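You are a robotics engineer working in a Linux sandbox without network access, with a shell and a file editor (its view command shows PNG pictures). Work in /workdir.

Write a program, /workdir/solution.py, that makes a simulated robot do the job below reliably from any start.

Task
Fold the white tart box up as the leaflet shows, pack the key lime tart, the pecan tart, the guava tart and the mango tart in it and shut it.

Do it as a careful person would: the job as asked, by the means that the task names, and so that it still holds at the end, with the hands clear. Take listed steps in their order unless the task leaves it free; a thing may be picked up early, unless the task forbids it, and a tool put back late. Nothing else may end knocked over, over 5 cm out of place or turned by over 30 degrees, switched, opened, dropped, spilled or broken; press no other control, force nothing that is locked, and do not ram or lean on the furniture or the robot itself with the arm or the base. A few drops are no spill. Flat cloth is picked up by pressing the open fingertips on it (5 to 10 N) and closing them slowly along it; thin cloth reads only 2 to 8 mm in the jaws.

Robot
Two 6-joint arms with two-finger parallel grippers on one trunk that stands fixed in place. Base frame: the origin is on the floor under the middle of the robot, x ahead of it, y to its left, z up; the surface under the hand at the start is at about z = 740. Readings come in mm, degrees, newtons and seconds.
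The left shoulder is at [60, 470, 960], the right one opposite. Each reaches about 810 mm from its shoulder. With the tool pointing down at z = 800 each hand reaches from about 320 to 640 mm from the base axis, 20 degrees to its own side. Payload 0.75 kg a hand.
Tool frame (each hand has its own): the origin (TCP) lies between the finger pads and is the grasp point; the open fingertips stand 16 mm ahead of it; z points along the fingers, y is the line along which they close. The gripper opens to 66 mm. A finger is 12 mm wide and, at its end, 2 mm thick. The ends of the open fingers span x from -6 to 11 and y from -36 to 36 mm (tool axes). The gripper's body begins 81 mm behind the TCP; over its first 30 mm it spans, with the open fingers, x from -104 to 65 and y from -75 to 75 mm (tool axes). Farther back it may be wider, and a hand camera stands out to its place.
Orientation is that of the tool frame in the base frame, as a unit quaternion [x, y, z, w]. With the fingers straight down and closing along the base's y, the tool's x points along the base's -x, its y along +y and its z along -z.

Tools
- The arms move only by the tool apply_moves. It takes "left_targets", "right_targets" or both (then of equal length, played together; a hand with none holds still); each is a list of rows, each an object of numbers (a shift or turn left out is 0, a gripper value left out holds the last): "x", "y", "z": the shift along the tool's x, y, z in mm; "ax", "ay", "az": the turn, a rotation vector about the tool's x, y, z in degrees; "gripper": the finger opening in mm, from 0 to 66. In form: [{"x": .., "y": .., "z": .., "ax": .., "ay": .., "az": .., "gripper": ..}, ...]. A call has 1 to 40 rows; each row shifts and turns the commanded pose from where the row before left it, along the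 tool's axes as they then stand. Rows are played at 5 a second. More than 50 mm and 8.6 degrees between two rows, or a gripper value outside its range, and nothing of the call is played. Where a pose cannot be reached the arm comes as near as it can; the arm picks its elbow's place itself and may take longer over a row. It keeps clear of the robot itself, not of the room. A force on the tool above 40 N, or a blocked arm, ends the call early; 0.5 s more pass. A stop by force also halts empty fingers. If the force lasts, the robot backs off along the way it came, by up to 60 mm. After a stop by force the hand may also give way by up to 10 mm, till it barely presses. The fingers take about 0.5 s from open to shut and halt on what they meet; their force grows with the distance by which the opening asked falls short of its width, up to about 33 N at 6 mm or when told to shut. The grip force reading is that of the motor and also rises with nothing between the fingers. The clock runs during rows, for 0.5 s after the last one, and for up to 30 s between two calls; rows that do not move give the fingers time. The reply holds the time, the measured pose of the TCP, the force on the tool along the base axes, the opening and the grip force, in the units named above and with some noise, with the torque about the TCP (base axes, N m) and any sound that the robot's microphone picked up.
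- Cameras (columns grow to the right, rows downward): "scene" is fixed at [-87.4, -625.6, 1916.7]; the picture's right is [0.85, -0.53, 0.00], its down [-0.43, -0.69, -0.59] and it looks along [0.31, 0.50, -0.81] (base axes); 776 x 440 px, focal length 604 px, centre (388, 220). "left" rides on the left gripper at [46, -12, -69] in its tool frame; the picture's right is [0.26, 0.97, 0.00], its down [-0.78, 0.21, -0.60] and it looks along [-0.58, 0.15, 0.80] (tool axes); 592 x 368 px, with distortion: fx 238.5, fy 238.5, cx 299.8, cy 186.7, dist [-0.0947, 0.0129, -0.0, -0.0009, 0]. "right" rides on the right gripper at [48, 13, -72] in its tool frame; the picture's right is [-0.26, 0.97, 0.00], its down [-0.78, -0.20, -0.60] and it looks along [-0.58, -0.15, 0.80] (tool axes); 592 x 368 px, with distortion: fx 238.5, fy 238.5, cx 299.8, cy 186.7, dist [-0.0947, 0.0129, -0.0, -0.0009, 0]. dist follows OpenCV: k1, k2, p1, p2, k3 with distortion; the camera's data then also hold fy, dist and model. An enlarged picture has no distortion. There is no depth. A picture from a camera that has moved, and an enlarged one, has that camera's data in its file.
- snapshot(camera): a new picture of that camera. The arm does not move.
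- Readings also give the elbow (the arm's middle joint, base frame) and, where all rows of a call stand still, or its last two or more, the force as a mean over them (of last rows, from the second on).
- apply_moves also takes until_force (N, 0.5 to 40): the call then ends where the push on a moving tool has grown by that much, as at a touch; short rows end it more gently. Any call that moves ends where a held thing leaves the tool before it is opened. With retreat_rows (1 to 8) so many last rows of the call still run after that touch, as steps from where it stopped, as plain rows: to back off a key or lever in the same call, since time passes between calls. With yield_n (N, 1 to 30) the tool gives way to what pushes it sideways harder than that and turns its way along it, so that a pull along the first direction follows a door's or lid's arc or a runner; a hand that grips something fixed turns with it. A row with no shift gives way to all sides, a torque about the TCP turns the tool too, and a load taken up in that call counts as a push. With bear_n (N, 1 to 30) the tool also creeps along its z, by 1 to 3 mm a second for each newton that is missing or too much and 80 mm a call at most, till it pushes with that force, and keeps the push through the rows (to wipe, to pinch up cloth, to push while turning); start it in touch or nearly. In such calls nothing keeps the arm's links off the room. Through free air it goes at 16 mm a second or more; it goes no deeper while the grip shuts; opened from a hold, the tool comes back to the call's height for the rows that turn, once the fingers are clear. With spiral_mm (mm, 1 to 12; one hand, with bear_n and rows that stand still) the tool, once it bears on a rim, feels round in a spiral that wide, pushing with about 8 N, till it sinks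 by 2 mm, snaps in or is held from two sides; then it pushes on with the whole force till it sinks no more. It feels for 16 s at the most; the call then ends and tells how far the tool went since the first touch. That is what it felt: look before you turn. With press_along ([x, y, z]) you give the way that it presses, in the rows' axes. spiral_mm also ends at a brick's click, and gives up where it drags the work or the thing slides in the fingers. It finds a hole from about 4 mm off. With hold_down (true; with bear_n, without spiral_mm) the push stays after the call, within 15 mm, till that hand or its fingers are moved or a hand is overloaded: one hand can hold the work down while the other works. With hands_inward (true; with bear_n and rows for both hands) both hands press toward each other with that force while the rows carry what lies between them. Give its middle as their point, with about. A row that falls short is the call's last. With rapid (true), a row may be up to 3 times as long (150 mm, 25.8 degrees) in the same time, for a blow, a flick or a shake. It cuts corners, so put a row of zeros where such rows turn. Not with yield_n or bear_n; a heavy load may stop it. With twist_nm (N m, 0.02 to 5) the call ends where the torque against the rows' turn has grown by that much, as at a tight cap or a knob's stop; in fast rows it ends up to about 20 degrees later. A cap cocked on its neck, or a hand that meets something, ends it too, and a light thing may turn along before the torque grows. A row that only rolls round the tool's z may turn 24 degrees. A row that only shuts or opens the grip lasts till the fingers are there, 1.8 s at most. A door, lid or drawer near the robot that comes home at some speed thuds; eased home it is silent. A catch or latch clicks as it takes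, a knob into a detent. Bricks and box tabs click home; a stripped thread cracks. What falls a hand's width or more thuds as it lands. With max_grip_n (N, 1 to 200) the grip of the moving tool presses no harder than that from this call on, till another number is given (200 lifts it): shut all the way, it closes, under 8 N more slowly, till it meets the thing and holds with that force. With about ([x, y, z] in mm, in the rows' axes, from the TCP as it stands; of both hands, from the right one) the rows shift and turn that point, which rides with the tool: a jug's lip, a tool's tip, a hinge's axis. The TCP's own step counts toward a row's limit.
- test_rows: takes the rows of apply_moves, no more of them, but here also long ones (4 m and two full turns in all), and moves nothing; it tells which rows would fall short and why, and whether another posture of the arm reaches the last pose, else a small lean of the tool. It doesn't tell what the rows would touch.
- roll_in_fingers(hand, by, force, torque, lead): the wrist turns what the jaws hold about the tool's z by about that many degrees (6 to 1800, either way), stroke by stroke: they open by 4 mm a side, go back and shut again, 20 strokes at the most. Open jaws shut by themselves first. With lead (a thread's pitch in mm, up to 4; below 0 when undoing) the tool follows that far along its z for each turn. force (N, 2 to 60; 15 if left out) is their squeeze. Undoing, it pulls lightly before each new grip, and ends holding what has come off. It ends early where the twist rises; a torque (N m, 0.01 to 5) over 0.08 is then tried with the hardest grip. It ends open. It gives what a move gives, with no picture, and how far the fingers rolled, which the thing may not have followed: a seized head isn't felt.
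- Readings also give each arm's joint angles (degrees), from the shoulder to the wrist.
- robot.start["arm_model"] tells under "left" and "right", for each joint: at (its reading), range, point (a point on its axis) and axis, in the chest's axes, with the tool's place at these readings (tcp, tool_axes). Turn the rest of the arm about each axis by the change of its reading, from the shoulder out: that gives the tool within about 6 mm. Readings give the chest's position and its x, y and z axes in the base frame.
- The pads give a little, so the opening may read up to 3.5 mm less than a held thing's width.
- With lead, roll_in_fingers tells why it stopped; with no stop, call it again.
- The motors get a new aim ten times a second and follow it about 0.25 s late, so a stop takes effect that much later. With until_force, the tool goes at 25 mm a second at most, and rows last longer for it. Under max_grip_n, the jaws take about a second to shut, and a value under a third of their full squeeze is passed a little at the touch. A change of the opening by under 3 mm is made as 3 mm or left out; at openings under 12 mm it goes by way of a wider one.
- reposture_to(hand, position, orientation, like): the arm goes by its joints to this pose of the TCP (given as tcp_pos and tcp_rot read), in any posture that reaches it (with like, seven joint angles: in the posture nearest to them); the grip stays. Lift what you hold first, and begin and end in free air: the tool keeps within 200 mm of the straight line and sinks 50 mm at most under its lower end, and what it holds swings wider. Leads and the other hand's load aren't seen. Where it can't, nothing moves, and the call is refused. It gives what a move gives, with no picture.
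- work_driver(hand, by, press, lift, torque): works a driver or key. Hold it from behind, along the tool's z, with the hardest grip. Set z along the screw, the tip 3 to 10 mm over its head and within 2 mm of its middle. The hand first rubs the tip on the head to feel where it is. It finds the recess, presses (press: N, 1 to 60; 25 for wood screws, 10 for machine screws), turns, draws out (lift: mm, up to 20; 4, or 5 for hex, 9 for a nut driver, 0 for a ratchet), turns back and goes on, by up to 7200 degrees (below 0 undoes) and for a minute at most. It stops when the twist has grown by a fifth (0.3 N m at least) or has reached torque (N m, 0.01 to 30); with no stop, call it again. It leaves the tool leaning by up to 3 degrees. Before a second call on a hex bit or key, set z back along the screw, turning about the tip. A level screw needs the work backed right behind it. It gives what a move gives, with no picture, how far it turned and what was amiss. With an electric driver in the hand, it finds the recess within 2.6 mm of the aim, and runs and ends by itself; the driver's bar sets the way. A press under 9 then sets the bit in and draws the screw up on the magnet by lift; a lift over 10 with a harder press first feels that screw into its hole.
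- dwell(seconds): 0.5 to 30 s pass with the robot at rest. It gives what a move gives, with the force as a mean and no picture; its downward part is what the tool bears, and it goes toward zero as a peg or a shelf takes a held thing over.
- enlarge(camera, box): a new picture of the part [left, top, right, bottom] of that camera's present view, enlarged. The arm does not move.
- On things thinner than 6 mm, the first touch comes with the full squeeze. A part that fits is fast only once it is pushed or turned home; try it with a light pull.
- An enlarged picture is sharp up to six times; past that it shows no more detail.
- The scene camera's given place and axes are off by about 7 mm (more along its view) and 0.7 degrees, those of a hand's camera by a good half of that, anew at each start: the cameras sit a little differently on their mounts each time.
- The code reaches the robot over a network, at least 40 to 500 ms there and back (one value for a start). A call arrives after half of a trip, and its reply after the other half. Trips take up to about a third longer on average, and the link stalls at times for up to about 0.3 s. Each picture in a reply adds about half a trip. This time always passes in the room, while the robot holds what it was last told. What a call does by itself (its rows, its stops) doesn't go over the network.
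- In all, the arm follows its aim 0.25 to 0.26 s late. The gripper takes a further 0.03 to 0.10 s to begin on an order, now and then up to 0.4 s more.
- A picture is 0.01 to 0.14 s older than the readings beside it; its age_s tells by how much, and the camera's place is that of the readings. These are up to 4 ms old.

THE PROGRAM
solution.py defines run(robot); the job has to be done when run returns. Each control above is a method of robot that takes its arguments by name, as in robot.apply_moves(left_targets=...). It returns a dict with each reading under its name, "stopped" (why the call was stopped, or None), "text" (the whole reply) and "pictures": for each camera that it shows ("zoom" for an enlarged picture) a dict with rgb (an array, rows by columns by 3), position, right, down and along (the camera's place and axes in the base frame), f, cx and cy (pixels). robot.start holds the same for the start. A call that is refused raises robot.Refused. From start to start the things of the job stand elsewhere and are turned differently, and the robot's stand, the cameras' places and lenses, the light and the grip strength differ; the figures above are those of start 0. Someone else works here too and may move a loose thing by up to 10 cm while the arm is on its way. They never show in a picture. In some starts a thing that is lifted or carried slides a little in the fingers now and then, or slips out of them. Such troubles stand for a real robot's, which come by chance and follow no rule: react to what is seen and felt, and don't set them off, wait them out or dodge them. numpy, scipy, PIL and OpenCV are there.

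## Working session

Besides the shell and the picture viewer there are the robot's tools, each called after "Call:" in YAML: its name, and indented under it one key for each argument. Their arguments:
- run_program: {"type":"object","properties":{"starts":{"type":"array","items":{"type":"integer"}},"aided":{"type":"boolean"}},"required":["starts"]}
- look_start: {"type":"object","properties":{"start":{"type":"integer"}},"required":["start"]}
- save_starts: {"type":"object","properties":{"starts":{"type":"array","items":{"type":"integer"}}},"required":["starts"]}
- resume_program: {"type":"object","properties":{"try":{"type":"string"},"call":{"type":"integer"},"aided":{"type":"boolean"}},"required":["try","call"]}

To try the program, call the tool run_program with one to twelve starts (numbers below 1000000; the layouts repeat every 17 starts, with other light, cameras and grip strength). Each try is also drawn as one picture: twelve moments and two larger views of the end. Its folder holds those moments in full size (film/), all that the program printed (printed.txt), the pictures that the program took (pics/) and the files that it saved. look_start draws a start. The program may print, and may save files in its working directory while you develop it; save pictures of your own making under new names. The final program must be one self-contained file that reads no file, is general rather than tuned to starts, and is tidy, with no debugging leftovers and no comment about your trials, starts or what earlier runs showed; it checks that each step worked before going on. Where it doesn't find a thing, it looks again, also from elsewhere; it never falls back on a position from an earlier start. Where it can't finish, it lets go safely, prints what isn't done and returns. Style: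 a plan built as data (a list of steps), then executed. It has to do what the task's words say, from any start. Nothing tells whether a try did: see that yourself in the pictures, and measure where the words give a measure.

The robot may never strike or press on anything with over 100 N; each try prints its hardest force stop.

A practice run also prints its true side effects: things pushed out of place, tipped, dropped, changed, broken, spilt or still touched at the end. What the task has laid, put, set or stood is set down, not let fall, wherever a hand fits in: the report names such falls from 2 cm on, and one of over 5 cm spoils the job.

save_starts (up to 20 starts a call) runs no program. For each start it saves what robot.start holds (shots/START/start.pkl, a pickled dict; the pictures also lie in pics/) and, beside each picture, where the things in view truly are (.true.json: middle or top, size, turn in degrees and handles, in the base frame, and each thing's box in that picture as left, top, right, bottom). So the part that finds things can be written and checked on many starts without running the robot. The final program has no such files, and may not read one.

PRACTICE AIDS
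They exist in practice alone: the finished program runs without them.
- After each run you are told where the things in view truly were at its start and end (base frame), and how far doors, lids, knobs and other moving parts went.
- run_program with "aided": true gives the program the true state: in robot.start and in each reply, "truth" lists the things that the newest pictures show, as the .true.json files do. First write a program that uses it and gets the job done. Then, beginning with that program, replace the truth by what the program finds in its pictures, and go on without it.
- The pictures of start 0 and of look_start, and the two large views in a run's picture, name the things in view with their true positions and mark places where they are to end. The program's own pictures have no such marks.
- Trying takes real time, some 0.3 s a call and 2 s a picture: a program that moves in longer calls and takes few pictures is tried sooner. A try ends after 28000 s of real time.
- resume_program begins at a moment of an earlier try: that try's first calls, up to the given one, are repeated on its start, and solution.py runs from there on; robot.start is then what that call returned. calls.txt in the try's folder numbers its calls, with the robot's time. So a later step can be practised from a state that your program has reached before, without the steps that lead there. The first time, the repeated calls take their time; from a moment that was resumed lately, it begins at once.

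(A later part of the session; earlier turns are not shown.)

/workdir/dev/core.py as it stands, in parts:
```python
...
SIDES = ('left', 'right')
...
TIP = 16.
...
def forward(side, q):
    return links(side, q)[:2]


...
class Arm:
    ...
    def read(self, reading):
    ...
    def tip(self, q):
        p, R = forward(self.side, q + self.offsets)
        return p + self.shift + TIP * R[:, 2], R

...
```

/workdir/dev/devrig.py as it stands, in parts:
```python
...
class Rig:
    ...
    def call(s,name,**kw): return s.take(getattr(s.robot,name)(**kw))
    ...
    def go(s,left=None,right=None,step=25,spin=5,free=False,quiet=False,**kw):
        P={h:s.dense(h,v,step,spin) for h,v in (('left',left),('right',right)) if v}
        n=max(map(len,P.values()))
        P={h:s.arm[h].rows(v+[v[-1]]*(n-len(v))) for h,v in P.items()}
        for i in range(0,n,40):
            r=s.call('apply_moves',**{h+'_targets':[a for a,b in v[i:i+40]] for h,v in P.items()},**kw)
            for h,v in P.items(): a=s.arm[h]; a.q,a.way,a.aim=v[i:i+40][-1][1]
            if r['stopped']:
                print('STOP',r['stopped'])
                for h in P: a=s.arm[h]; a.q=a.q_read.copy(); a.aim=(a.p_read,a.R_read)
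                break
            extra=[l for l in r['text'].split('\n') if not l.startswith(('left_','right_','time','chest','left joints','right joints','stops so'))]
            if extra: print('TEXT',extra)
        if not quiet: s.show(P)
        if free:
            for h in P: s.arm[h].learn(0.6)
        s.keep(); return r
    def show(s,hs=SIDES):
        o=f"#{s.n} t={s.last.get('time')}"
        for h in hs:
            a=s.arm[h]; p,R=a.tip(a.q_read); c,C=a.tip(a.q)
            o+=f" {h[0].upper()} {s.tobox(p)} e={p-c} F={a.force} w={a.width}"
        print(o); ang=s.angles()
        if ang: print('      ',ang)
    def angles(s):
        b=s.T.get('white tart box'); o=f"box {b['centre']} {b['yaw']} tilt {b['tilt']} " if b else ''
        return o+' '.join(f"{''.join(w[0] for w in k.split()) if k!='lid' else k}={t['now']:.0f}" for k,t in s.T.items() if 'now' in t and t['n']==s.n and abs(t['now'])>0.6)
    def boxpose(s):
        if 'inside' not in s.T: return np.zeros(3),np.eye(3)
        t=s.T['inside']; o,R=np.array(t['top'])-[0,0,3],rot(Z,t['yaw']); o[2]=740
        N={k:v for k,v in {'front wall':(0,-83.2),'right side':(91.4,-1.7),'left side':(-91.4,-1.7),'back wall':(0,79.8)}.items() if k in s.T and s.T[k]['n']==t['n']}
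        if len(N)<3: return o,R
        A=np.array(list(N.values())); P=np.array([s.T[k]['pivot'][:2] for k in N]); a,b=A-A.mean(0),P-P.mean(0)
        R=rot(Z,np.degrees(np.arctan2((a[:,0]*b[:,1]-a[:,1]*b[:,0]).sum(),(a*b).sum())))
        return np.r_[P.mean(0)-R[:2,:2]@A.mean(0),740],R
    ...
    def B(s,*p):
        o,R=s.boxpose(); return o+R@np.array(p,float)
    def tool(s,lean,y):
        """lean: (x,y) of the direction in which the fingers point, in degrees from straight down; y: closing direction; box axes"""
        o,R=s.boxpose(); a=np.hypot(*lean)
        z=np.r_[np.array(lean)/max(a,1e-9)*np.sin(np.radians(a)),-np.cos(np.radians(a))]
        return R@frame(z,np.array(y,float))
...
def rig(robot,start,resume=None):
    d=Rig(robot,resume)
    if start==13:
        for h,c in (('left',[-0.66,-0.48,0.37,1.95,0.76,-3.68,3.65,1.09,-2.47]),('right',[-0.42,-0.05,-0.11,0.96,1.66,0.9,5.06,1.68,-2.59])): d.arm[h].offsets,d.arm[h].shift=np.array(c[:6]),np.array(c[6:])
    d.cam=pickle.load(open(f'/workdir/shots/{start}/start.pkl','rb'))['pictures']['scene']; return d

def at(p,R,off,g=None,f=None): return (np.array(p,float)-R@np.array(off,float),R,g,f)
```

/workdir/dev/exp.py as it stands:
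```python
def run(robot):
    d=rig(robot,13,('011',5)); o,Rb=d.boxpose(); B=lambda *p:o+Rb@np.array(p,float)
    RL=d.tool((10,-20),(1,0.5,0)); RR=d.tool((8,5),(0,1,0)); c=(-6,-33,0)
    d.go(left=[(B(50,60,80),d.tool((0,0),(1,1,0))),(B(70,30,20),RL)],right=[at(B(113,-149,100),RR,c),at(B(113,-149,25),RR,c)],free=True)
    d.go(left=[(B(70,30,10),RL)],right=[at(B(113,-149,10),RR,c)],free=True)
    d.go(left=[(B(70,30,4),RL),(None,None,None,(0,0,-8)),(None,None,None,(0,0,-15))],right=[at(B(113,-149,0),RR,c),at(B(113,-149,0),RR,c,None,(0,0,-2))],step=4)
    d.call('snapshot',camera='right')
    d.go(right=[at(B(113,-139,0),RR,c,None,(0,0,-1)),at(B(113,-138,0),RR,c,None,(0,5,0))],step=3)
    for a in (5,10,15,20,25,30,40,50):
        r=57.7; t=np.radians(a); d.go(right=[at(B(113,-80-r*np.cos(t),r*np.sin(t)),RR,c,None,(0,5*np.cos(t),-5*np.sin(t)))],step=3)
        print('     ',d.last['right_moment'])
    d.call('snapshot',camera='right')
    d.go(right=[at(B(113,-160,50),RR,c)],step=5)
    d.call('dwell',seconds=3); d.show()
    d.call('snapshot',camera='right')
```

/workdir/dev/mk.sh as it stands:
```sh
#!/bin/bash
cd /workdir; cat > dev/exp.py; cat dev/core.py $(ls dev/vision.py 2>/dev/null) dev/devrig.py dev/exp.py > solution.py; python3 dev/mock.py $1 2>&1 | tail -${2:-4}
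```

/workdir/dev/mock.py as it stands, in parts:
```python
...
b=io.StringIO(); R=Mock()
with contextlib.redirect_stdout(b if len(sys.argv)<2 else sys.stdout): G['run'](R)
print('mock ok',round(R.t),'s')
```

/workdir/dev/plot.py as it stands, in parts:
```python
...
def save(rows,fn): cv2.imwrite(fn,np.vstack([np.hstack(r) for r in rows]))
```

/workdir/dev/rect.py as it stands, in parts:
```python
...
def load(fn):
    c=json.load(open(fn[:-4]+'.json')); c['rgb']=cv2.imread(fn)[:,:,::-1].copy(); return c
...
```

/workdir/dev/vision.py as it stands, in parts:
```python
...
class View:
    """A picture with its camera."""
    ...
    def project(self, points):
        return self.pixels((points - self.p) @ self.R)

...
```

View /tmp/a.png

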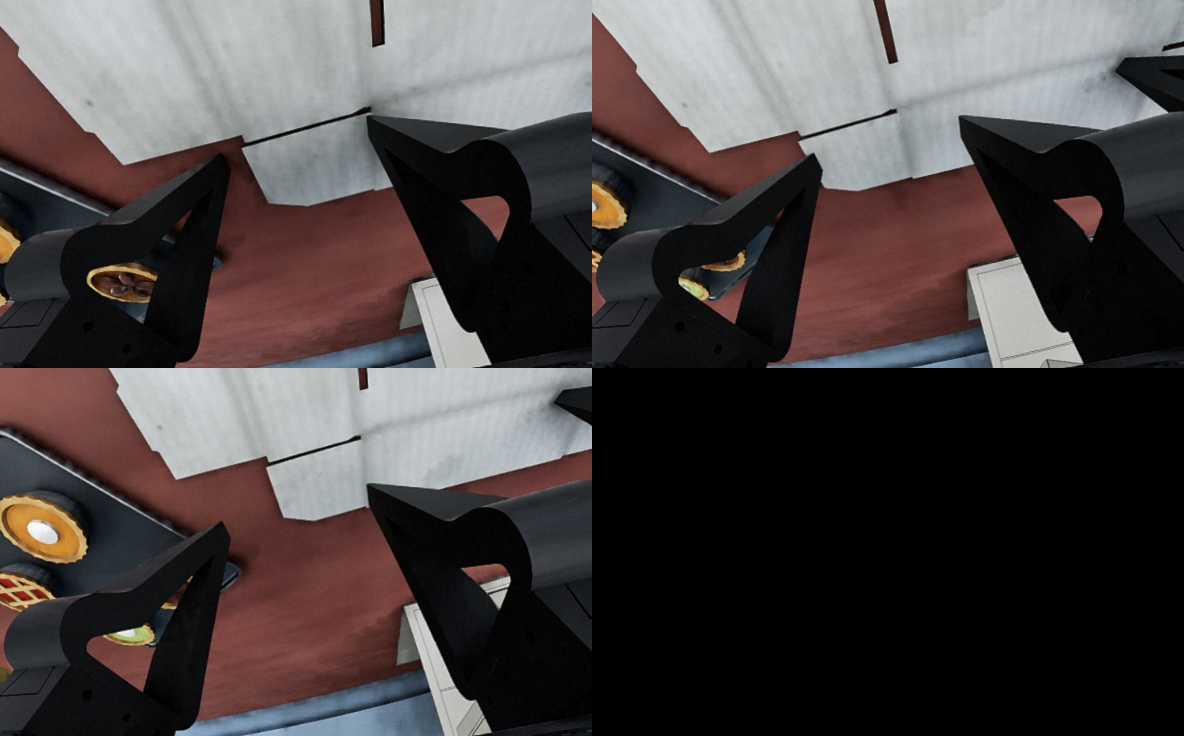

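View /workdir/runs/014_start13/film.png

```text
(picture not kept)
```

```bash
cd /workdir; sed -i 's/{t\[.now.\]:.0f}/{t["now"]:.1f}/; s/abs(t\[.now.\])>0.6/abs(t["now"])>0.25/' dev/devrig.py; python3 - <<'E'
import re
s=open('/workdir/dev/devrig.py').read()
s=s.replace('''{t["now"]:.1f}''','''{t['now']:.1f}''')
s=s.replace('''        print(o); ang=s.angles()
        if ang: print('      ',ang)''','''        print(o,'|',s.angles())''')
s=s.replace('''o=f"box {b['centre']} {b['yaw']} tilt {b['tilt']} " if b else \'\'''','''o=f"box {b['centre'][0]:.0f},{b['centre'][1]:.0f},{b['centre'][2]-741:.0f} {b['yaw']:.0f} t{b['tilt']} " if b else \'\'''')
open('/workdir/dev/devrig.py','w').write(s)
E
dev/mk.sh <<'E'
def run(robot):
    d=rig(robot,13,('011',5)); o,Rb=d.boxpose(); B=lambda *p:o+Rb@np.array(p,float)
    RL=d.tool((0,-10),(1,0,0)); RR=d.tool((0,5),(0,1,0)); c=(0,-33,0)
    d.go(left=[(B(0,60,80),d.tool((0,0),(1,1,0))),(B(0,-20,20),RL)],right=[at(B(0,-203,100),RR,c),at(B(0,-203,25),RR,c)],free=True)
    d.go(left=[(B(0,-20,10),RL)],right=[at(B(0,-203,10),RR,c)],free=True)
    d.go(left=[(B(0,-20,4),RL),(None,None,None,(0,0,-8)),(None,None,None,(0,0,-15))],right=[at(B(0,-203,0),RR,c),at(B(0,-203,0),RR,c,None,(0,0,-2))],step=4)
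    d.call('snapshot',camera='right')
    d.go(right=[at(B(0,-193,0),RR,c,None,(0,0,-1)),at(B(0,-192,0),RR,c,None,(0,4,-1))],step=3)
    for a in (1.5,3,5,8,12,16,20,25,30,35):
        r=108.5; t=np.radians(a); d.go(right=[at(B(0,-83.2-r*np.cos(t),r*np.sin(t)),RR,c,None,(0,4*np.cos(t),0))],step=2)
        if a==16: d.call('snapshot',camera='right')
    d.call('snapshot',camera='right')
    d.go(right=[at(B(0,-215,70),RR,c)],step=5)
    d.call('dwell',seconds=3); d.show()
    d.call('snapshot',camera='right')
E
```

```text
mock ok 27 s
```

Call:
resume_program:
  try: "011_start13"
  call: 5
  aided: true

```text
start 13: the program ran to its end; ended at 46 s after 20 calls; force stops 1, the hardest at 40 N; side effects: none; picture: runs/015_start13/film.png
truly, at the start (base frame, mm): white tart box middle [410.0, 72.0, 741.0], turned -7.0 degrees; key lime tart middle [544.0, -239.0, 754.0], turned 113.0 degrees; white tart box inside top [410.0, 74.0, 743.0], turned -7.0 degrees; pecan tart middle [511.0, -164.0, 754.0], turned 138.0 degrees; guava tart middle [469.0, -272.0, 754.0], turned 163.0 degrees; mango tart middle [436.0, -196.0, 754.0], turned -172.0 degrees; small baking tin middle [490.0, -218.0, 744.0], turned 113.0 degrees; white tart box left side middle [292.0, 87.0, 741.0], turned to 0.0 degrees (shut 90.0, open 0.0); white tart box left front ear middle [279.0, -20.0, 741.0], turned to -0.0 degrees (shut 90.0, open 0.0); white tart box left back ear middle [306.0, 194.0, 741.0], turned to 0.0 degrees (shut 90.0, open 0.0); white tart box inner wall middle [389.0, -94.0, 741.0], turned to -0.0 degrees (shut 90.0, open 0.0); white tart box front wall middle [396.0, -35.0, 741.0], turned to -0.0 degrees (shut 90.0, open 0.0); white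 tart box wall top middle [392.0, -65.0, 741.0], turned to -0.0 degrees (shut 90.0, open 0.0); white tart box back wall middle [423.0, 180.0, 741.0], turned to -0.0 degrees (shut 90.0, open 0.0); white tart box left lid wing middle [330.0, 299.0, 741.0], turned to 0.0 degrees (shut 90.0, open 0.0); white tart box right front ear middle [513.0, -49.0, 741.0], turned to -0.0 degrees (shut 90.0, open 0.0)
truly, at the end (base frame, mm): white tart box middle [379.0, 90.0, 742.0], turned -6.0 degrees; key lime tart middle [544.0, -239.0, 754.0], turned 113.0 degrees; white tart box inside top [379.0, 92.0, 743.0], turned -6.0 degrees; pecan tart middle [511.0, -164.0, 754.0], turned 138.0 degrees; guava tart middle [469.0, -272.0, 754.0], turned 163.0 degrees; mango tart middle [436.0, -196.0, 754.0], turned -172.0 degrees; white tart box front wall middle [369.0, -18.0, 742.0], turned to 0.6 degrees (shut 90.0, open 0.0); white tart box inner wall middle [363.0, -77.0, 744.0], turned to 1.3 degrees (shut 90.0, open 0.0); white tart box wall top middle [366.0, -48.0, 742.0], turned to 1.2 degrees (shut 90.0, open 0.0); white tart box right side middle [497.0, 78.0, 742.0], turned to 0.0 degrees (shut 90.0, open 0.0); white tart box left side middle [262.0, 101.0, 742.0], turned to 0.0 degrees (shut 90.0, open 0.0); white tart box back wall middle [390.0, 198.0, 742.0], turned to -0.0 degrees (shut 90.0, open 0.0); white tart box right front ear middle [486.0, -29.0, 742.0], turned to 0.0 degrees (shut 90.0, open 0.0); white tart box left front ear middle [251.0, -6.0, 742.0], turned to 0.0 degrees (shut 90.0, open 0.0); white tart box right back ear middle [507.0, 185.0, 742.0], turned to 0.0 degrees (shut 90.0, open 0.0); white tart box left back ear middle [272.0, 208.0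, 742.0], turned to 0.0 degrees (shut 90.0, open 0.0)
truly, parts that move: white tart box left side turns from 90 (shut) to 0 (open) degrees: 0 at the start, 0 to 0 on the way, 0 at the end; white tart box left front ear turns from 90 (shut) to 0 (open) degrees: -0 at the start, -0 to -0 on the way, 0 at the end; white tart box left back ear turns from 90 (shut) to 0 (open) degrees: 0 at the start, 0 to 0 on the way, 0 at the end; white tart box inner wall turns from 90 (shut) to 0 (open) degrees: -0 at the start, -0 to 1.4 on the way, 1.3 at the end; white tart box front wall turns from 90 (shut) to 0 (open) degrees: -0 at the start, -0 to 2.7 on the way, 0.6 at the end; white tart box wall top turns from 90 (shut) to 0 (open) degrees: -0 at the start, -0 to 1.7 on the way, 1.2 at the end; white tart box back wall turns from 90 (shut) to 0 (open) degrees: -0 at the start, -0 to -0 on the way, -0 at the end; white tart box left lid wing turns from 90 (shut) to 0 (open) degrees: 0 at the start, 0 to 0 on the way, 0 at the end
#6 t=15.7 L [ -0.1 -18.7  19.3] e=[ 0.   1.3 -0.7] F=[-5.4  6.8  3.1] w=65.9 R [  -0.8 -171.6   27.8] e=[-0.9 -1.4 -0. ] F=[0.7 1.4 2. ] w=65.9 | box 378,92,1 -5 t0 
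#7 t=16.8 L [ -1.2 -21.5   9.5] e=[-1.4 -1.4 -0.5] F=[-1.6  2.9  2.7] w=65.9 R [  -1.5 -172.4   11.4] e=[-1.7 -2.1 -1.4] F=[-2.7 -2.3  2.3] w=65.9 | box 378,92,1 -5 t0 
#8 t=18.5 L [ -1.2 -21.3   4.6] e=[-1.3 -1.2  0.6] F=[-7.3  7.3 22.7] w=65.4 R [   0.2 -169.8    1.3] e=[ 0.2  0.3 -1.6] F=[-1.3 -1.3  6.1] w=65.9 | box 378,92,0 -5 t0 
#10 t=21.0 R [   0.7 -158.8    2. ] e=[ 0.8  0.3 -0.9] F=[ -3.4 -10.2   2.2] w=65.9 | box 378,92,0 -5 t0 
#11 t=22.5 R [   1.2 -158.6    3.7] e=[ 1.1  0.1 -2. ] F=[ 0.3 -5.2 -5.3] w=65.9 | box 378,92,0 -5 t0 fw=0.8
#12 t=23.8 R [   1.1 -158.6    6.8] e=[ 0.9 -0.  -1.7] F=[ 0.1 -5.  -4.4] w=65.9 | box 378,92,0 -5 t0 iw=0.4 fw=1.9 wt=0.6
#13 t=25.0 R [   0.8 -158.5   10.5] e=[ 0.6 -0.1 -1.8] F=[ 0.2 -7.1 -5.6] w=65.9 | box 378,92,0 -5 t0 iw=1.4 fw=2.7 wt=1.7
#14 t=26.5 R [  -0.2 -159.1   10.9] e=[-0.5 -1.3 -7. ] F=[  1.6  -2.6 -11.2] w=65.9 | box 378,92,0 -5 t0 iw=1.3 fw=0.6 wt=1.3
#15 t=28.2 R [  -3.2 -159.6   12.3] e=[ -2.6  -3.8 -13.1] F=[  0.9  -3.6 -16.4] w=65.9 | box 379,91,0 -6 t0 iw=1.3 fw=0.6 wt=1.2
#16 t=30.0 R [  -4.8 -161.    13.8] e=[ -4.5  -7.8 -19. ] F=[ -1.4  -7.  -20.1] w=65.9 | box 379,90,0 -6 t0 iw=1.3 fw=0.6 wt=1.2
#18 t=32.3 R [  -4.7 -163.3   15.6] e=[ -5.  -12.5 -24.4] F=[ -0.6  -8.5 -24.6] w=65.9 | box 379,90,1 -6 t0 iw=1.3 fw=0.6 wt=1.2
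#19 t=34.2 R [  -4.4 -165.9   18.1] e=[ -5.2 -18.7 -30.6] F=[ -1.2 -13.5 -29.9] w=65.9 | box 379,90,1 -6 t0 iw=1.3 fw=0.6 wt=1.2
#20 t=36.0 R [  -1.5 -166.8   23.3] e=[ -2.8 -24.2 -33.9] F=[ -3.3 -20.7 -34.2] w=65.9 | box 379,90,1 -6 t0 iw=1.3 fw=0.6 wt=1.2
STOP stopped in row 5 (right hand): the force on the tool passed its limit at 40 N (the readings are from after the stop) (hand on the other arm); the commanded pose is now the measured one
#21 t=37.9 R [  -0.3 -166.5   24.4] e=[0. 0. 0.] F=[ 3.   4.4 -0.7] w=65.9 | box 379,90,1 -6 t0 iw=1.3 fw=0.6 wt=1.2
#23 t=41.6 R [   0.3 -178.9   79.2] e=[1.4 1.2 6.3] F=[ 5.2  6.4 -1.7] w=65.9 | box 379,90,1 -6 t0 iw=1.3 fw=0.6 wt=1.2
#24 t=45.5 L [  6.1 -24.5  14.5] e=[ 6.8 -7.1 10.5] F=[-0.9  1.   1. ] w=65.9 R [   0.  -179.4   79.6] e=[1.1 0.8 6.7] F=[ 5.2  6.8 -2.2] w=65.9 | box 379,90,1 -6 t0 iw=1.3 fw=0.6 wt=1.2
```

```bash
cd /workdir; cat > dev/hand.py <<'E'


# ---------------------------------------------------------------- the shape of the hands

def hand_boxes(side, width):
    """The hand as boxes in the tool's axes: (low corner, high corner)."""
    s, w = (-1 if side == 'left' else 1), width / 2
    boxes = [((-36, -50, -112), (36, 50, -81)), ((-20, -75, -112), (20, 75, -81)), ((-104, -25, -130), (-30, 25, -85)),
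             ((36, 13 * s - 14, -88), (65, 13 * s + 14, -58)), ((-38, -32, -200), (32, 32, -112))]
    for z0, z1, x0, x1, thick in ((6, 16, -5, 10, 6), (-10, 6, -8, 13, 13), (-30, -10, -12, 16, 21), (-81, -30, -20, 22, 38)):
        boxes += [((x0, w, z0), (x1, w + thick, z1)), ((x0, -w - thick, z0), (x1, -w, z1))]
    return np.array(boxes, float)


def box_points(boxes, count=4):
    grid = np.stack(np.meshgrid(*[np.linspace(0, 1, count)] * 3), -1).reshape(-1, 3)
    grid = grid[np.any((grid == 0) | (grid == 1), 1)]
    return (boxes[:, :1] + grid * (boxes[:, 1:] - boxes[:, :1])).reshape(-1, 3)


def box_distance(points, boxes):
    d = np.abs(points[:, None] - boxes.mean(1)) - (boxes[:, 1] - boxes[:, 0]) / 2
    return np.linalg.norm(np.maximum(d, 0), axis=2) + np.minimum(d.max(2), 0)


def hands_apart(poses, widths):
    """Least distance between the two hands; poses: (TCP, R) of the left and the right one."""
    boxes = [hand_boxes(s, w) for s, w in zip(SIDES, widths)]
    return min(box_distance((box_points(boxes[a], 5) @ poses[a][1].T + poses[a][0] - poses[b][0]) @ poses[b][1], boxes[b]).min()
               for a, b in ((0, 1), (1, 0)))
E
cat > dev/chk.py <<'E'
import sys,pickle,json,glob
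sys.path.insert(0,'/workdir/dev')
exec(open('/workdir/dev/core.py').read()+open('/workdir/dev/vision.py').read()+open('/workdir/dev/hand.py').read())
from PIL import Image
def poses(run,n):
    a,T=pickle.loads(pickle.load(open(glob.glob(f'/workdir/runs/{run}_*/states.pkl')[0],'rb'))[n])
    P=[];W=[]
    for h in SIDES:
        p,R=forward(h,a[h]['q_read']+a[h]['offsets']); P.append((p+a[h]['shift'],R)); W.append(a[h]['width'])
    return P,W
def pic(f):
    j=json.load(open(f[:-4]+'.json')); j['rgb']=np.array(Image.open(f).convert('RGB')); return View(j)
if __name__=='__main__':
    for run,ns in (('011',range(8,17)),('013',range(8,19)),('014',range(8,19)),('015',range(8,19))):
        print(run,[(n,round(hands_apart(*poses(run,n)))) for n in ns])
    v=pic('/workdir/runs/011_start13/pics/022_zoom.png'); P,W=poses('011',18); im=cv2.resize(np.clip(v.rgb**0.6*9,0,255).astype(np.uint8),None,fx=1.8,fy=1.8)
    for (p,R),w,h in zip(P,W,SIDES):
        for lo,hi in hand_boxes(h,w):
            C=np.array([[(lo,hi)[(i>>k)&1][k] for k in range(3)] for i in range(8)]); uv=(v.project(C@R.T+p)*1.8).astype(int)
            for i in range(8):
                for k in range(3):
                    if not i>>k&1: cv2.line(im,tuple(map(int,uv[i])),tuple(map(int,uv[i|1<<k])),(255,60,0) if h=='left' else (0,200,0),1,cv2.LINE_AA)
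    Image.fromarray(im).save('/tmp/a.png')
E
python3 dev/chk.py
```

```text
011 [(8, 44), (9, 44), (10, 37), (11, 37), (12, 36), (13, 35), (14, 35), (15, 27), (16, 22)]
013 [(8, 44), (9, 37), (10, 37), (11, 37), (12, 36), (13, 37), (14, 36), (15, 34), (16, 25), (17, 22), (18, 16)]
014 [(8, 21), (9, 21), (10, 11), (11, 9), (12, 0), (13, -2), (14, -3), (15, -4), (16, -6), (17, -7), (18, -7)]
015 [(8, -1), (9, -1), (10, -12), (11, -13), (12, -13), (13, -10), (14, -10), (15, -11), (16, -11), (17, -11), (18, -11)]
```

View /tmp/a.png

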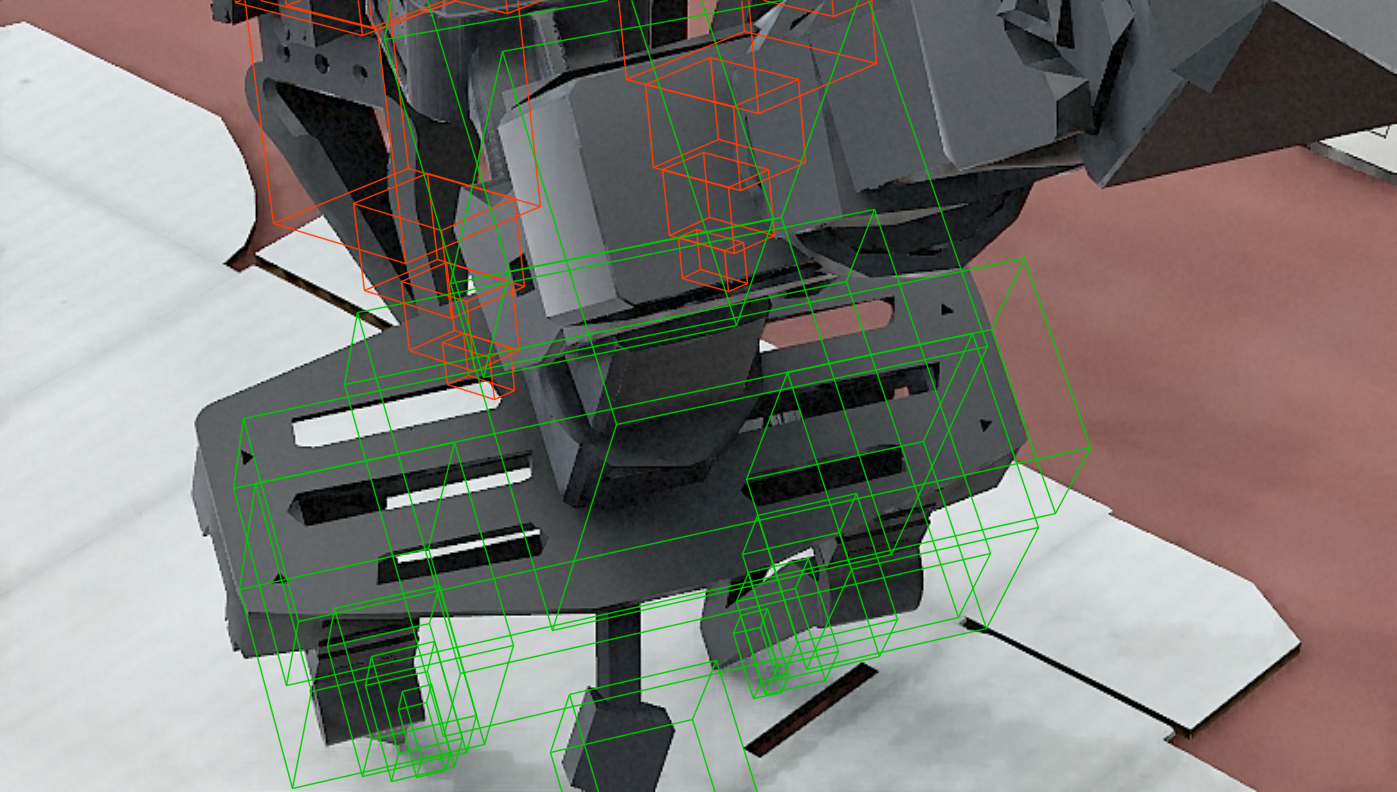

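```bash
cd /workdir; python3 - <<'E'
s=open('/workdir/dev/devrig.py').read()
s=s.replace('''        for i in range(0,n,40):
''','''        worst=99; low=99
        for i in range(n):
            Q=[(P[h][i][1][0] if h in P else s.arm[h].q) for h in SIDES]; T=[s.arm[h].tip(q) for h,q in zip(SIDES,Q)]; T=[(p-TIP*R[:,2],R) for p,R in T]
            W=[P[h][i][0].get('gripper',s.arm[h].width) if h in P else s.arm[h].width for h in SIDES]
            if i%2==0 or i==n-1: worst=min(worst,hands_apart(T,W))
            for h,(p,R),w in zip(SIDES,T,W): low=min(low,(box_points(hand_boxes(h,w)[:5],2)@R.T+p)[:,2].min()-740)
        if worst<12 or low<5: print(f'WARN before #{s.n+1}: hands {worst:.0f} apart, body {low:.0f} over table')
        for i in range(0,n,40):
''')
open('/workdir/dev/devrig.py','w').write(s)
s=open('/workdir/dev/mock.py').read()
s=s.replace("print('mock ok'","print('\\n'.join(l for l in b.getvalue().split('\\n') if l.startswith('WARN')))\nprint('mock ok'")
open('/workdir/dev/mock.py','w').write(s)
E
sed -i 's#dev/devrig.py dev/exp.py#dev/hand.py dev/devrig.py dev/exp.py#; s/{2:-4}/{2:-12}/' dev/mk.sh
dev/mk.sh <<'E'
def run(robot):
    d=rig(robot,13,('011',5)); o,Rb=d.boxpose(); B=lambda *p:o+Rb@np.array(p,float)
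    RL=d.tool((5,-30),(1,0,0)); RR=d.tool((0,5),(0,1,0)); c=(3,-33,0)
    d.go(left=[(B(0,80,80),d.tool((0,0),(1,1,0))),(B(0,40,22),RL)],right=[at(B(0,-203,100),RR,c),at(B(0,-203,25),RR,c)],free=True)
    d.go(left=[(B(0,40,12),RL)],right=[at(B(0,-203,10),RR,c)],free=True)
    d.go(left=[(B(0,40,6),RL),(None,None,None,(0,0,-8)),(None,None,None,(0,0,-12))],right=[at(B(0,-203,0),RR,c),at(B(0,-203,0),RR,c,None,(0,0,-2))],step=4)
    d.go(right=[at(B(0,-193,0),RR,c,None,(0,0,-1)),at(B(0,-192,0),RR,c,None,(0,4,-1))],step=3)
    for a in (3,6,9,12,16,20,25,30):
        r=108.5; t=np.radians(a); d.go(right=[at(B(0,-83.2-r*np.cos(t),r*np.sin(t)),RR,c,None,(0,4*np.cos(t),0))],step=2)
    d.call('snapshot',camera='right')
    d.go(right=[at(B(0,-215,60),RR,c)],step=5)
    d.call('snapshot',camera='right')
    RR=d.tool((0,35),(0,1,0))
    d.go(right=[at(B(0,-205,10),RR,c)],step=10,free=True)
    d.go(right=[at(B(0,-205,0),RR,c),at(B(0,-205,0),RR,c,None,(0,0,-2))],step=4)
    d.go(right=[at(B(0,-180,0),RR,c,None,(0,0,-1))],step=4)
    d.call('snapshot',camera='right')
E
```

```text
mock ok 30 s
```

Call:
resume_program:
  try: "011_start13"
  call: 5
  aided: true

```text
start 13: the program ran to its end; ended at 45 s after 19 calls; force stops 0; side effects: tart box is still touched; tart box inner is still touched; picture: runs/016_start13/film.png
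truly, at the start (base frame, mm): white tart box middle [410.0, 72.0, 741.0], turned -7.0 degrees; key lime tart middle [544.0, -239.0, 754.0], turned 113.0 degrees; white tart box inside top [410.0, 74.0, 743.0], turned -7.0 degrees; pecan tart middle [511.0, -164.0, 754.0], turned 138.0 degrees; guava tart middle [469.0, -272.0, 754.0], turned 163.0 degrees; mango tart middle [436.0, -196.0, 754.0], turned -172.0 degrees; small baking tin middle [490.0, -218.0, 744.0], turned 113.0 degrees; white tart box left side middle [292.0, 87.0, 741.0], turned to 0.0 degrees (shut 90.0, open 0.0); white tart box left front ear middle [279.0, -20.0, 741.0], turned to -0.0 degrees (shut 90.0, open 0.0); white tart box left back ear middle [306.0, 194.0, 741.0], turned to 0.0 degrees (shut 90.0, open 0.0); white tart box inner wall middle [389.0, -94.0, 741.0], turned to -0.0 degrees (shut 90.0, open 0.0); white tart box front wall middle [396.0, -35.0, 741.0], turned to -0.0 degrees (shut 90.0, open 0.0); white tart box wall top middle [392.0, -65.0, 741.0], turned to -0.0 degrees (shut 90.0, open 0.0); white tart box back wall middle [423.0, 180.0, 741.0], turned to -0.0 degrees (shut 90.0, open 0.0); white tart box left lid wing middle [330.0, 299.0, 741.0], turned to 0.0 degrees (shut 90.0, open 0.0); white tart box right front ear middle [513.0, -49.0, 741.0], turned to -0.0 degrees (shut 90.0, open 0.0)
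truly, at the end (base frame, mm): white tart box middle [382.0, 92.0, 741.0], turned -4.0 degrees; key lime tart middle [544.0, -239.0, 754.0], turned 113.0 degrees; white tart box inside top [382.0, 94.0, 743.0], turned -4.0 degrees; pecan tart middle [511.0, -164.0, 754.0], turned 138.0 degrees; guava tart middle [469.0, -272.0, 754.0], turned 163.0 degrees; mango tart middle [436.0, -196.0, 754.0], turned -172.0 degrees; white tart box inner wall middle [369.0, -75.0, 742.0], turned to -0.3 degrees (shut 90.0, open 0.0); white tart box wall top middle [371.0, -46.0, 742.0], turned to -0.2 degrees (shut 90.0, open 0.0); white tart box back wall middle [391.0, 200.0, 742.0], turned to 0.0 degrees (shut 90.0, open 0.0); white tart box front wall middle [374.0, -16.0, 742.0], turned to 0.6 degrees (shut 90.0, open 0.0); white tart box left side middle [264.0, 101.0, 742.0], turned to 0.1 degrees (shut 90.0, open 0.0); white tart box right side middle [500.0, 83.0, 742.0], turned to 0.0 degrees (shut 90.0, open 0.0); white tart box left back ear middle [273.0, 208.0, 742.0], turned to 0.0 degrees (shut 90.0, open 0.0); white tart box right back ear middle [508.0, 190.0, 742.0], turned to 0.0 degrees (shut 90.0, open 0.0); white tart box right front ear middle [491.0, -25.0, 742.0], turned to 0.0 degrees (shut 90.0, open 0.0); white tart box left front ear middle [256.0, -6.0, 742.0], turned to -0.0 degrees (shut 90.0, open 0.0)
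truly, parts that move: white tart box left side turns from 90 (shut) to 0 (open) degrees: 0 at the start, 0 to 0.1 on the way, 0.1 at the end; white tart box left front ear turns from 90 (shut) to 0 (open) degrees: -0 at the start, -0 to -0 on the way, -0 at the end; white tart box left back ear turns from 90 (shut) to 0 (open) degrees: 0 at the start, 0 to 0 on the way, 0 at the end; white tart box inner wall turns from 90 (shut) to 0 (open) degrees: -0 at the start, -0.3 to 9.4 on the way, -0.3 at the end; white tart box front wall turns from 90 (shut) to 0 (open) degrees: -0 at the start, -0 to 9.9 on the way, 0.6 at the end; white tart box wall top turns from 90 (shut) to 0 (open) degrees: -0 at the start, -0.2 to 10.2 on the way, -0.2 at the end; white tart box back wall turns from 90 (shut) to 0 (open) degrees: -0 at the start, -0 to -0 on the way, 0 at the end; white tart box left lid wing turns from 90 (shut) to 0 (open) degrees: 0 at the start, 0 to 0 on the way, 0 at the end
#6 t=15.9 L [-0.6 39.3 21.2] e=[-0.7 -0.6 -0.8] F=[-0.3 -0.5  2.9] w=65.9 R [   2.2 -171.7   28.1] e=[-0.9 -1.5  0.3] F=[0.1 1.  2. ] w=65.9 | box 378,92,1 -5 t0 
#7 t=17.1 L [-1.8 39.5 10.9] e=[-1.8 -0.3 -1.1] F=[-3.7  3.4  3.7] w=65.9 R [   1.8 -172.1   11. ] e=[-1.4 -1.9 -1.8] F=[-2.3 -1.8  2.4] w=65.9 | box 378,92,1 -5 t0 
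#8 t=18.8 L [ 0.6 39.7  9. ] e=[ 1.9 -1.8  3. ] F=[-7.7  8.7 24.4] w=65.9 R [  -0.1 -169.5    1.1] e=[-1.  -0.6 -1.8] F=[-4.4 -4.   6.2] w=65.9 | box 379,90,0 -5 t0 
#9 t=20.8 R [   1.9 -159.1    1.2] e=[ 0.9 -1.4 -1.7] F=[ -4.  -11.9   1.4] w=65.9 | box 379,90,0 -5 t0 
#10 t=22.2 R [   2.1 -158.8    4.9] e=[ 1.1 -1.6 -3.6] F=[-0.2 -8.4 -4.3] w=65.9 | box 379,90,0 -5 t0 fw=1.8
#11 t=23.7 R [   1.9 -158.5   10.4] e=[ 1.2 -1.9 -3.8] F=[-0.8 -7.8 -4.7] w=65.9 | box 379,90,0 -5 t0 iw=1.4 fw=3.1 wt=1.7
#12 t=25.1 R [   1.8 -158.    16.3] e=[ 1.  -1.9 -3.6] F=[-2.2 -9.4 -3.6] w=65.9 | box 380,90,0 -5 t0 iw=3.2 fw=4.4 wt=3.6
#13 t=26.6 R [   2.1 -156.9   22.3] e=[ 1.6 -1.9 -3.2] F=[-1.6 -8.8 -3.4] w=65.9 | box 380,90,0 -5 t0 iw=5.0 fw=5.8 wt=5.5
#14 t=28.4 R [   1.8 -154.5   30.7] e=[ 1.9 -1.3 -2.1] F=[-2.7 -8.5 -3.2] w=65.9 | box 380,90,0 -5 t0 iw=7.4 fw=7.7 wt=8.1
#15 t=30.1 R [   1.9 -151.6   38.4] e=[ 2.1 -0.8 -1.6] F=[-1.2 -9.  -2.6] w=65.9 | box 380,90,0 -5 t0 iw=9.4 fw=9.9 wt=10.2
#16 t=31.9 R [  -2.4 -142.1   50.8] e=[-1.3  5.2  2.1] F=[ 0.1 -0.7 -4.2] w=65.9 | box 380,90,0 -5 t0 iw=-0.3 fw=0.7
#17 t=33.8 R [  -1.7 -136.7   60.2] e=[-0.7  5.9  3. ] F=[ 0.3 -1.1 -4. ] w=65.9 | box 380,90,0 -5 t0 iw=-0.3 fw=0.7
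#19 t=36.9 R [   2.1 -177.6   64.4] e=[3.4 2.5 1.6] F=[ 5.7  7.  -3. ] w=65.9 | box 380,90,0 -5 t0 iw=-0.3 fw=0.7
#21 t=39.7 R [   0.7 -173.8   30.1] e=[2.1 2.2 1.2] F=[0.6 2.1 2.3] w=65.9 | box 380,90,0 -5 t0 iw=-0.3 fw=0.7
#22 t=41.6 R [   2.3 -175.2   18.8] e=[ 3.1  0.5 -0.1] F=[-2.9 -3.9  4.4] w=65.9 | box 381,90,0 -5 t0 iw=-0.3 fw=0.7
#23 t=43.9 R [   2.3 -163.5   18.3] e=[  5.5 -11.1  -0.7] F=[-15.5 -30.5  20.2] w=65.9 | box 382,92,0 -5 t0 iw=-0.3 fw=0.6
```

```bash
cd /workdir; dev/mk.sh <<'E'
def run(robot):
    d=rig(robot,13,('016',8)); o,Rb=d.boxpose(); B=lambda *p:o+Rb@np.array(p,float)
    RR=d.tool((0,5),(0,1,0)); c=(3,-33,0)
    d.go(right=[at(B(0,-205,25),RR,c),at(B(113,-149,25),RR,c),at(B(113,-149,10),RR,c)],free=True,step=15)
    d.go(right=[at(B(113,-149,0),RR,c),at(B(113,-149,0),RR,c,None,(0,0,-2))],step=4)
    d.go(right=[at(B(113,-139,0),RR,c,None,(0,0,-1)),at(B(113,-138,0),RR,c,None,(0,4,-1))],step=3)
    for a in (5,10,15,20,25,30,35,40,45,50):
        r=57.7; t=np.radians(a); d.go(right=[at(B(113,-80-r*np.cos(t),r*np.sin(t)),RR,c,None,(0,4*np.cos(t),-4*np.sin(t)))],step=2)
    d.call('snapshot',camera='right')
    d.go(right=[at(B(113,-140,65),RR,c)],step=3)
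    d.call('dwell',seconds=10); d.show()
    d.call('snapshot',camera='right')
E
```

```text
                                                                           ~~~~~~~~^^^
  File "/workdir/solution.py", line 405, in run
    d.go(right=[at(B(113,-139,0),RR,c,None,(0,0,-1)),at(B(113,-138,0),RR,c,None,(0,4,-1))],step=3)
    ~~~~^^^^^^^^^^^^^^^^^^^^^^^^^^^^^^^^^^^^^^^^^^^^^^^^^^^^^^^^^^^^^^^^^^^^^^^^^^^^^^^^^^^^^^^^^^
  File "/workdir/solution.py", line 343, in go
    P={h:s.arm[h].rows(v+[v[-1]]*(n-len(v))) for h,v in P.items()}
         ~~~~~~~~~~~~~^^^^^^^^^^^^^^^^^^^^^^
  File "/workdir/solution.py", line 154, in rows
    new = self.joints(tip, Q, q)
  File "/workdir/solution.py", line 147, in joints
    raise Unreachable(f'{self.side} hand cannot reach {np.round(tip)} {q}')
<run_path>.Unreachable: right hand cannot reach [485. -24. 743.] [45.9 68.7 31.6  2.3 74.4 49.2]
```

Call:
resume_program:
  try: "016_start13"
  call: 8
  aided: true

```text
start 13: the program crashed; ended at 24 s after 2 calls; force stops 0; side effects: tart box is still touched; picture: runs/017_start13/film.png
truly, at the start (base frame, mm): white tart box middle [410.0, 72.0, 741.0], turned -7.0 degrees; key lime tart middle [544.0, -239.0, 754.0], turned 113.0 degrees; white tart box inside top [410.0, 74.0, 743.0], turned -7.0 degrees; pecan tart middle [511.0, -164.0, 754.0], turned 138.0 degrees; guava tart middle [469.0, -272.0, 754.0], turned 163.0 degrees; mango tart middle [436.0, -196.0, 754.0], turned -172.0 degrees; small baking tin middle [490.0, -218.0, 744.0], turned 113.0 degrees; white tart box left side middle [292.0, 87.0, 741.0], turned to 0.0 degrees (shut 90.0, open 0.0); white tart box left front ear middle [279.0, -20.0, 741.0], turned to -0.0 degrees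 (shut 90.0, open 0.0); white tart box left back ear middle [306.0, 194.0, 741.0], turned to 0.0 degrees (shut 90.0, open 0.0); white tart box inner wall middle [389.0, -94.0, 741.0], turned to -0.0 degrees (shut 90.0, open 0.0); white tart box front wall middle [396.0, -35.0, 741.0], turned to -0.0 degrees (shut 90.0, open 0.0); white tart box wall top middle [392.0, -65.0, 741.0], turned to -0.0 degrees (shut 90.0, open 0.0); white tart box back wall middle [423.0, 180.0, 741.0], turned to -0.0 degrees (shut 90.0, open 0.0); white tart box left lid wing middle [330.0, 299.0, 741.0], turned to 0.0 degrees (shut 90.0, open 0.0); white tart box right front ear middle [513.0, -49.0, 741.0], turned to -0.0 degrees (shut 90.0, open 0.0)
truly, at the end (base frame, mm): white tart box middle [379.0, 90.0, 741.0], turned -5.0 degrees; white tart box inside top [380.0, 92.0, 743.0], turned -5.0 degrees; pecan tart middle [511.0, -164.0, 754.0], turned 138.0 degrees; mango tart middle [436.0, -196.0, 754.0], turned -172.0 degrees; white tart box right front ear middle [487.0, -28.0, 742.0], turned to 0.0 degrees (shut 90.0, open 0.0); white tart box back wall middle [389.0, 198.0, 742.0], turned to 0.0 degrees (shut 90.0, open 0.0); white tart box front wall middle [370.0, -18.0, 742.0], turned to 0.0 degrees (shut 90.0, open 0.0); white tart box right side middle [497.0, 79.0, 742.0], turned to 0.0 degrees (shut 90.0, open 0.0); white tart box wall top middle [367.0, -48.0, 742.0], turned to 0.0 degrees (shut 90.0, open 0.0); white tart box inner wall middle [364.0, -77.0, 742.0], turned to 0.0 degrees (shut 90.0, open 0.0); white tart box left side middle [262.0, 101.0, 742.0], turned to 0.0 degrees (shut 90.0, open 0.0); white tart box left back ear middle [272.0, 208.0, 742.0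], turned to 0.0 degrees (shut 90.0, open 0.0); white tart box right back ear middle [507.0, 186.0, 742.0], turned to 0.0 degrees (shut 90.0, open 0.0); white tart box lid middle [399.0, 300.0, 742.0], turned to -0.0 degrees (shut 90.0, open 0.0); small baking tin middle [490.0, -218.0, 744.0], turned 113.0 degrees; white tart box left lid wing middle [292.0, 314.0, 742.0], turned to 0.0 degrees (shut 90.0, open 0.0)
truly, parts that move: white tart box left side turns from 90 (shut) to 0 (open) degrees: 0 at the start, 0 to 0 on the way, 0 at the end; white tart box left front ear turns from 90 (shut) to 0 (open) degrees: -0 at the start, -0 to -0 on the way, 0 at the end; white tart box left back ear turns from 90 (shut) to 0 (open) degrees: 0 at the start, 0 to 0 on the way, 0 at the end; white tart box inner wall turns from 90 (shut) to 0 (open) degrees: -0 at the start, -0 to -0 on the way, 0 at the end; white tart box front wall turns from 90 (shut) to 0 (open) degrees: -0 at the start, -0 to -0 on the way, 0 at the end; white tart box wall top turns from 90 (shut) to 0 (open) degrees: -0 at the start, -0 to -0 on the way, 0 at the end; white tart box back wall turns from 90 (shut) to 0 (open) degrees: -0 at the start, -0 to -0 on the way, 0 at the end; white tart box left lid wing turns from 90 (shut) to 0 (open) degrees: 0 at the start, 0 to 0 on the way, 0 at the end
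#9 t=22.2 R [ 116.9 -116.9    8.1] e=[ 0.8 -1.1 -4.7] F=[-12.1 -10.5   2. ] w=65.9 | box 379,90,0 -5 t0 
#10 t=23.9 R [ 117.3 -115.9    1.4] e=[ 1.9 -0.1 -1.5] F=[ 8.8  8.  10.4] w=65.9 | box 379,90,0 -5 t0 
Traceback (most recent call last):
  File "solution.py", line 405, in run
    d.go(right=[at(B(113,-139,0),RR,c,None,(0,0,-1)),at(B(113,-138,0),RR,c,None,(0,4,-1))],step=3)
    ~~~~^^^^^^^^^^^^^^^^^^^^^^^^^^^^^^^^^^^^^^^^^^^^^^^^^^^^^^^^^^^^^^^^^^^^^^^^^^^^^^^^^^^^^^^^^^
  File "solution.py", line 343, in go
    P={h:s.arm[h].rows(v+[v[-1]]*(n-len(v))) for h,v in P.items()}
         ~~~~~~~~~~~~~^^^^^^^^^^^^^^^^^^^^^^
  File "solution.py", line 154, in rows
    new = self.joints(tip, Q, q)
  File "solution.py", line 147, in joints
    raise Unreachable(f'{self.side} hand cannot reach {np.round(tip)} {q}')
<run_path>.Unreachable: right hand cannot reach [485. -24. 743.] [45.9 68.7 31.6  2.3 74.4 49.2]
```

```bash
cd /workdir; dev/mk.sh <<'E'
def run(robot):
    d=rig(robot,13,('016',8)); o,Rb=d.boxpose(); B=lambda *p:o+Rb@np.array(p,float)
    RR=d.tool((0,12),(0,1,0)); c=(3,-33,0); x=105
    d.go(right=[at(B(0,-205,25),RR,c),at(B(x,-149,25),RR,c),at(B(x,-149,10),RR,c)],free=True,step=15)
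    d.go(right=[at(B(x,-149,0),RR,c),at(B(x,-149,0),RR,c,None,(0,0,-2))],step=4)
    d.go(right=[at(B(x,-139,0),RR,c,None,(0,0,-1)),at(B(x,-138,0),RR,c,None,(0,4,-1))],step=3)
    for a in (5,10,15,20,25,30,35,40,45,50):
        r=57.7; t=np.radians(a); d.go(right=[at(B(x,-80-r*np.cos(t),r*np.sin(t)),RR,c,None,(0,4*np.cos(t),-4*np.sin(t)))],step=2)
    d.call('snapshot',camera='right')
    d.go(right=[at(B(x,-140,65),RR,c)],step=3)
    d.call('dwell',seconds=10); d.show()
    d.call('snapshot',camera='right')
E
```

```text
mock ok 23 s
```

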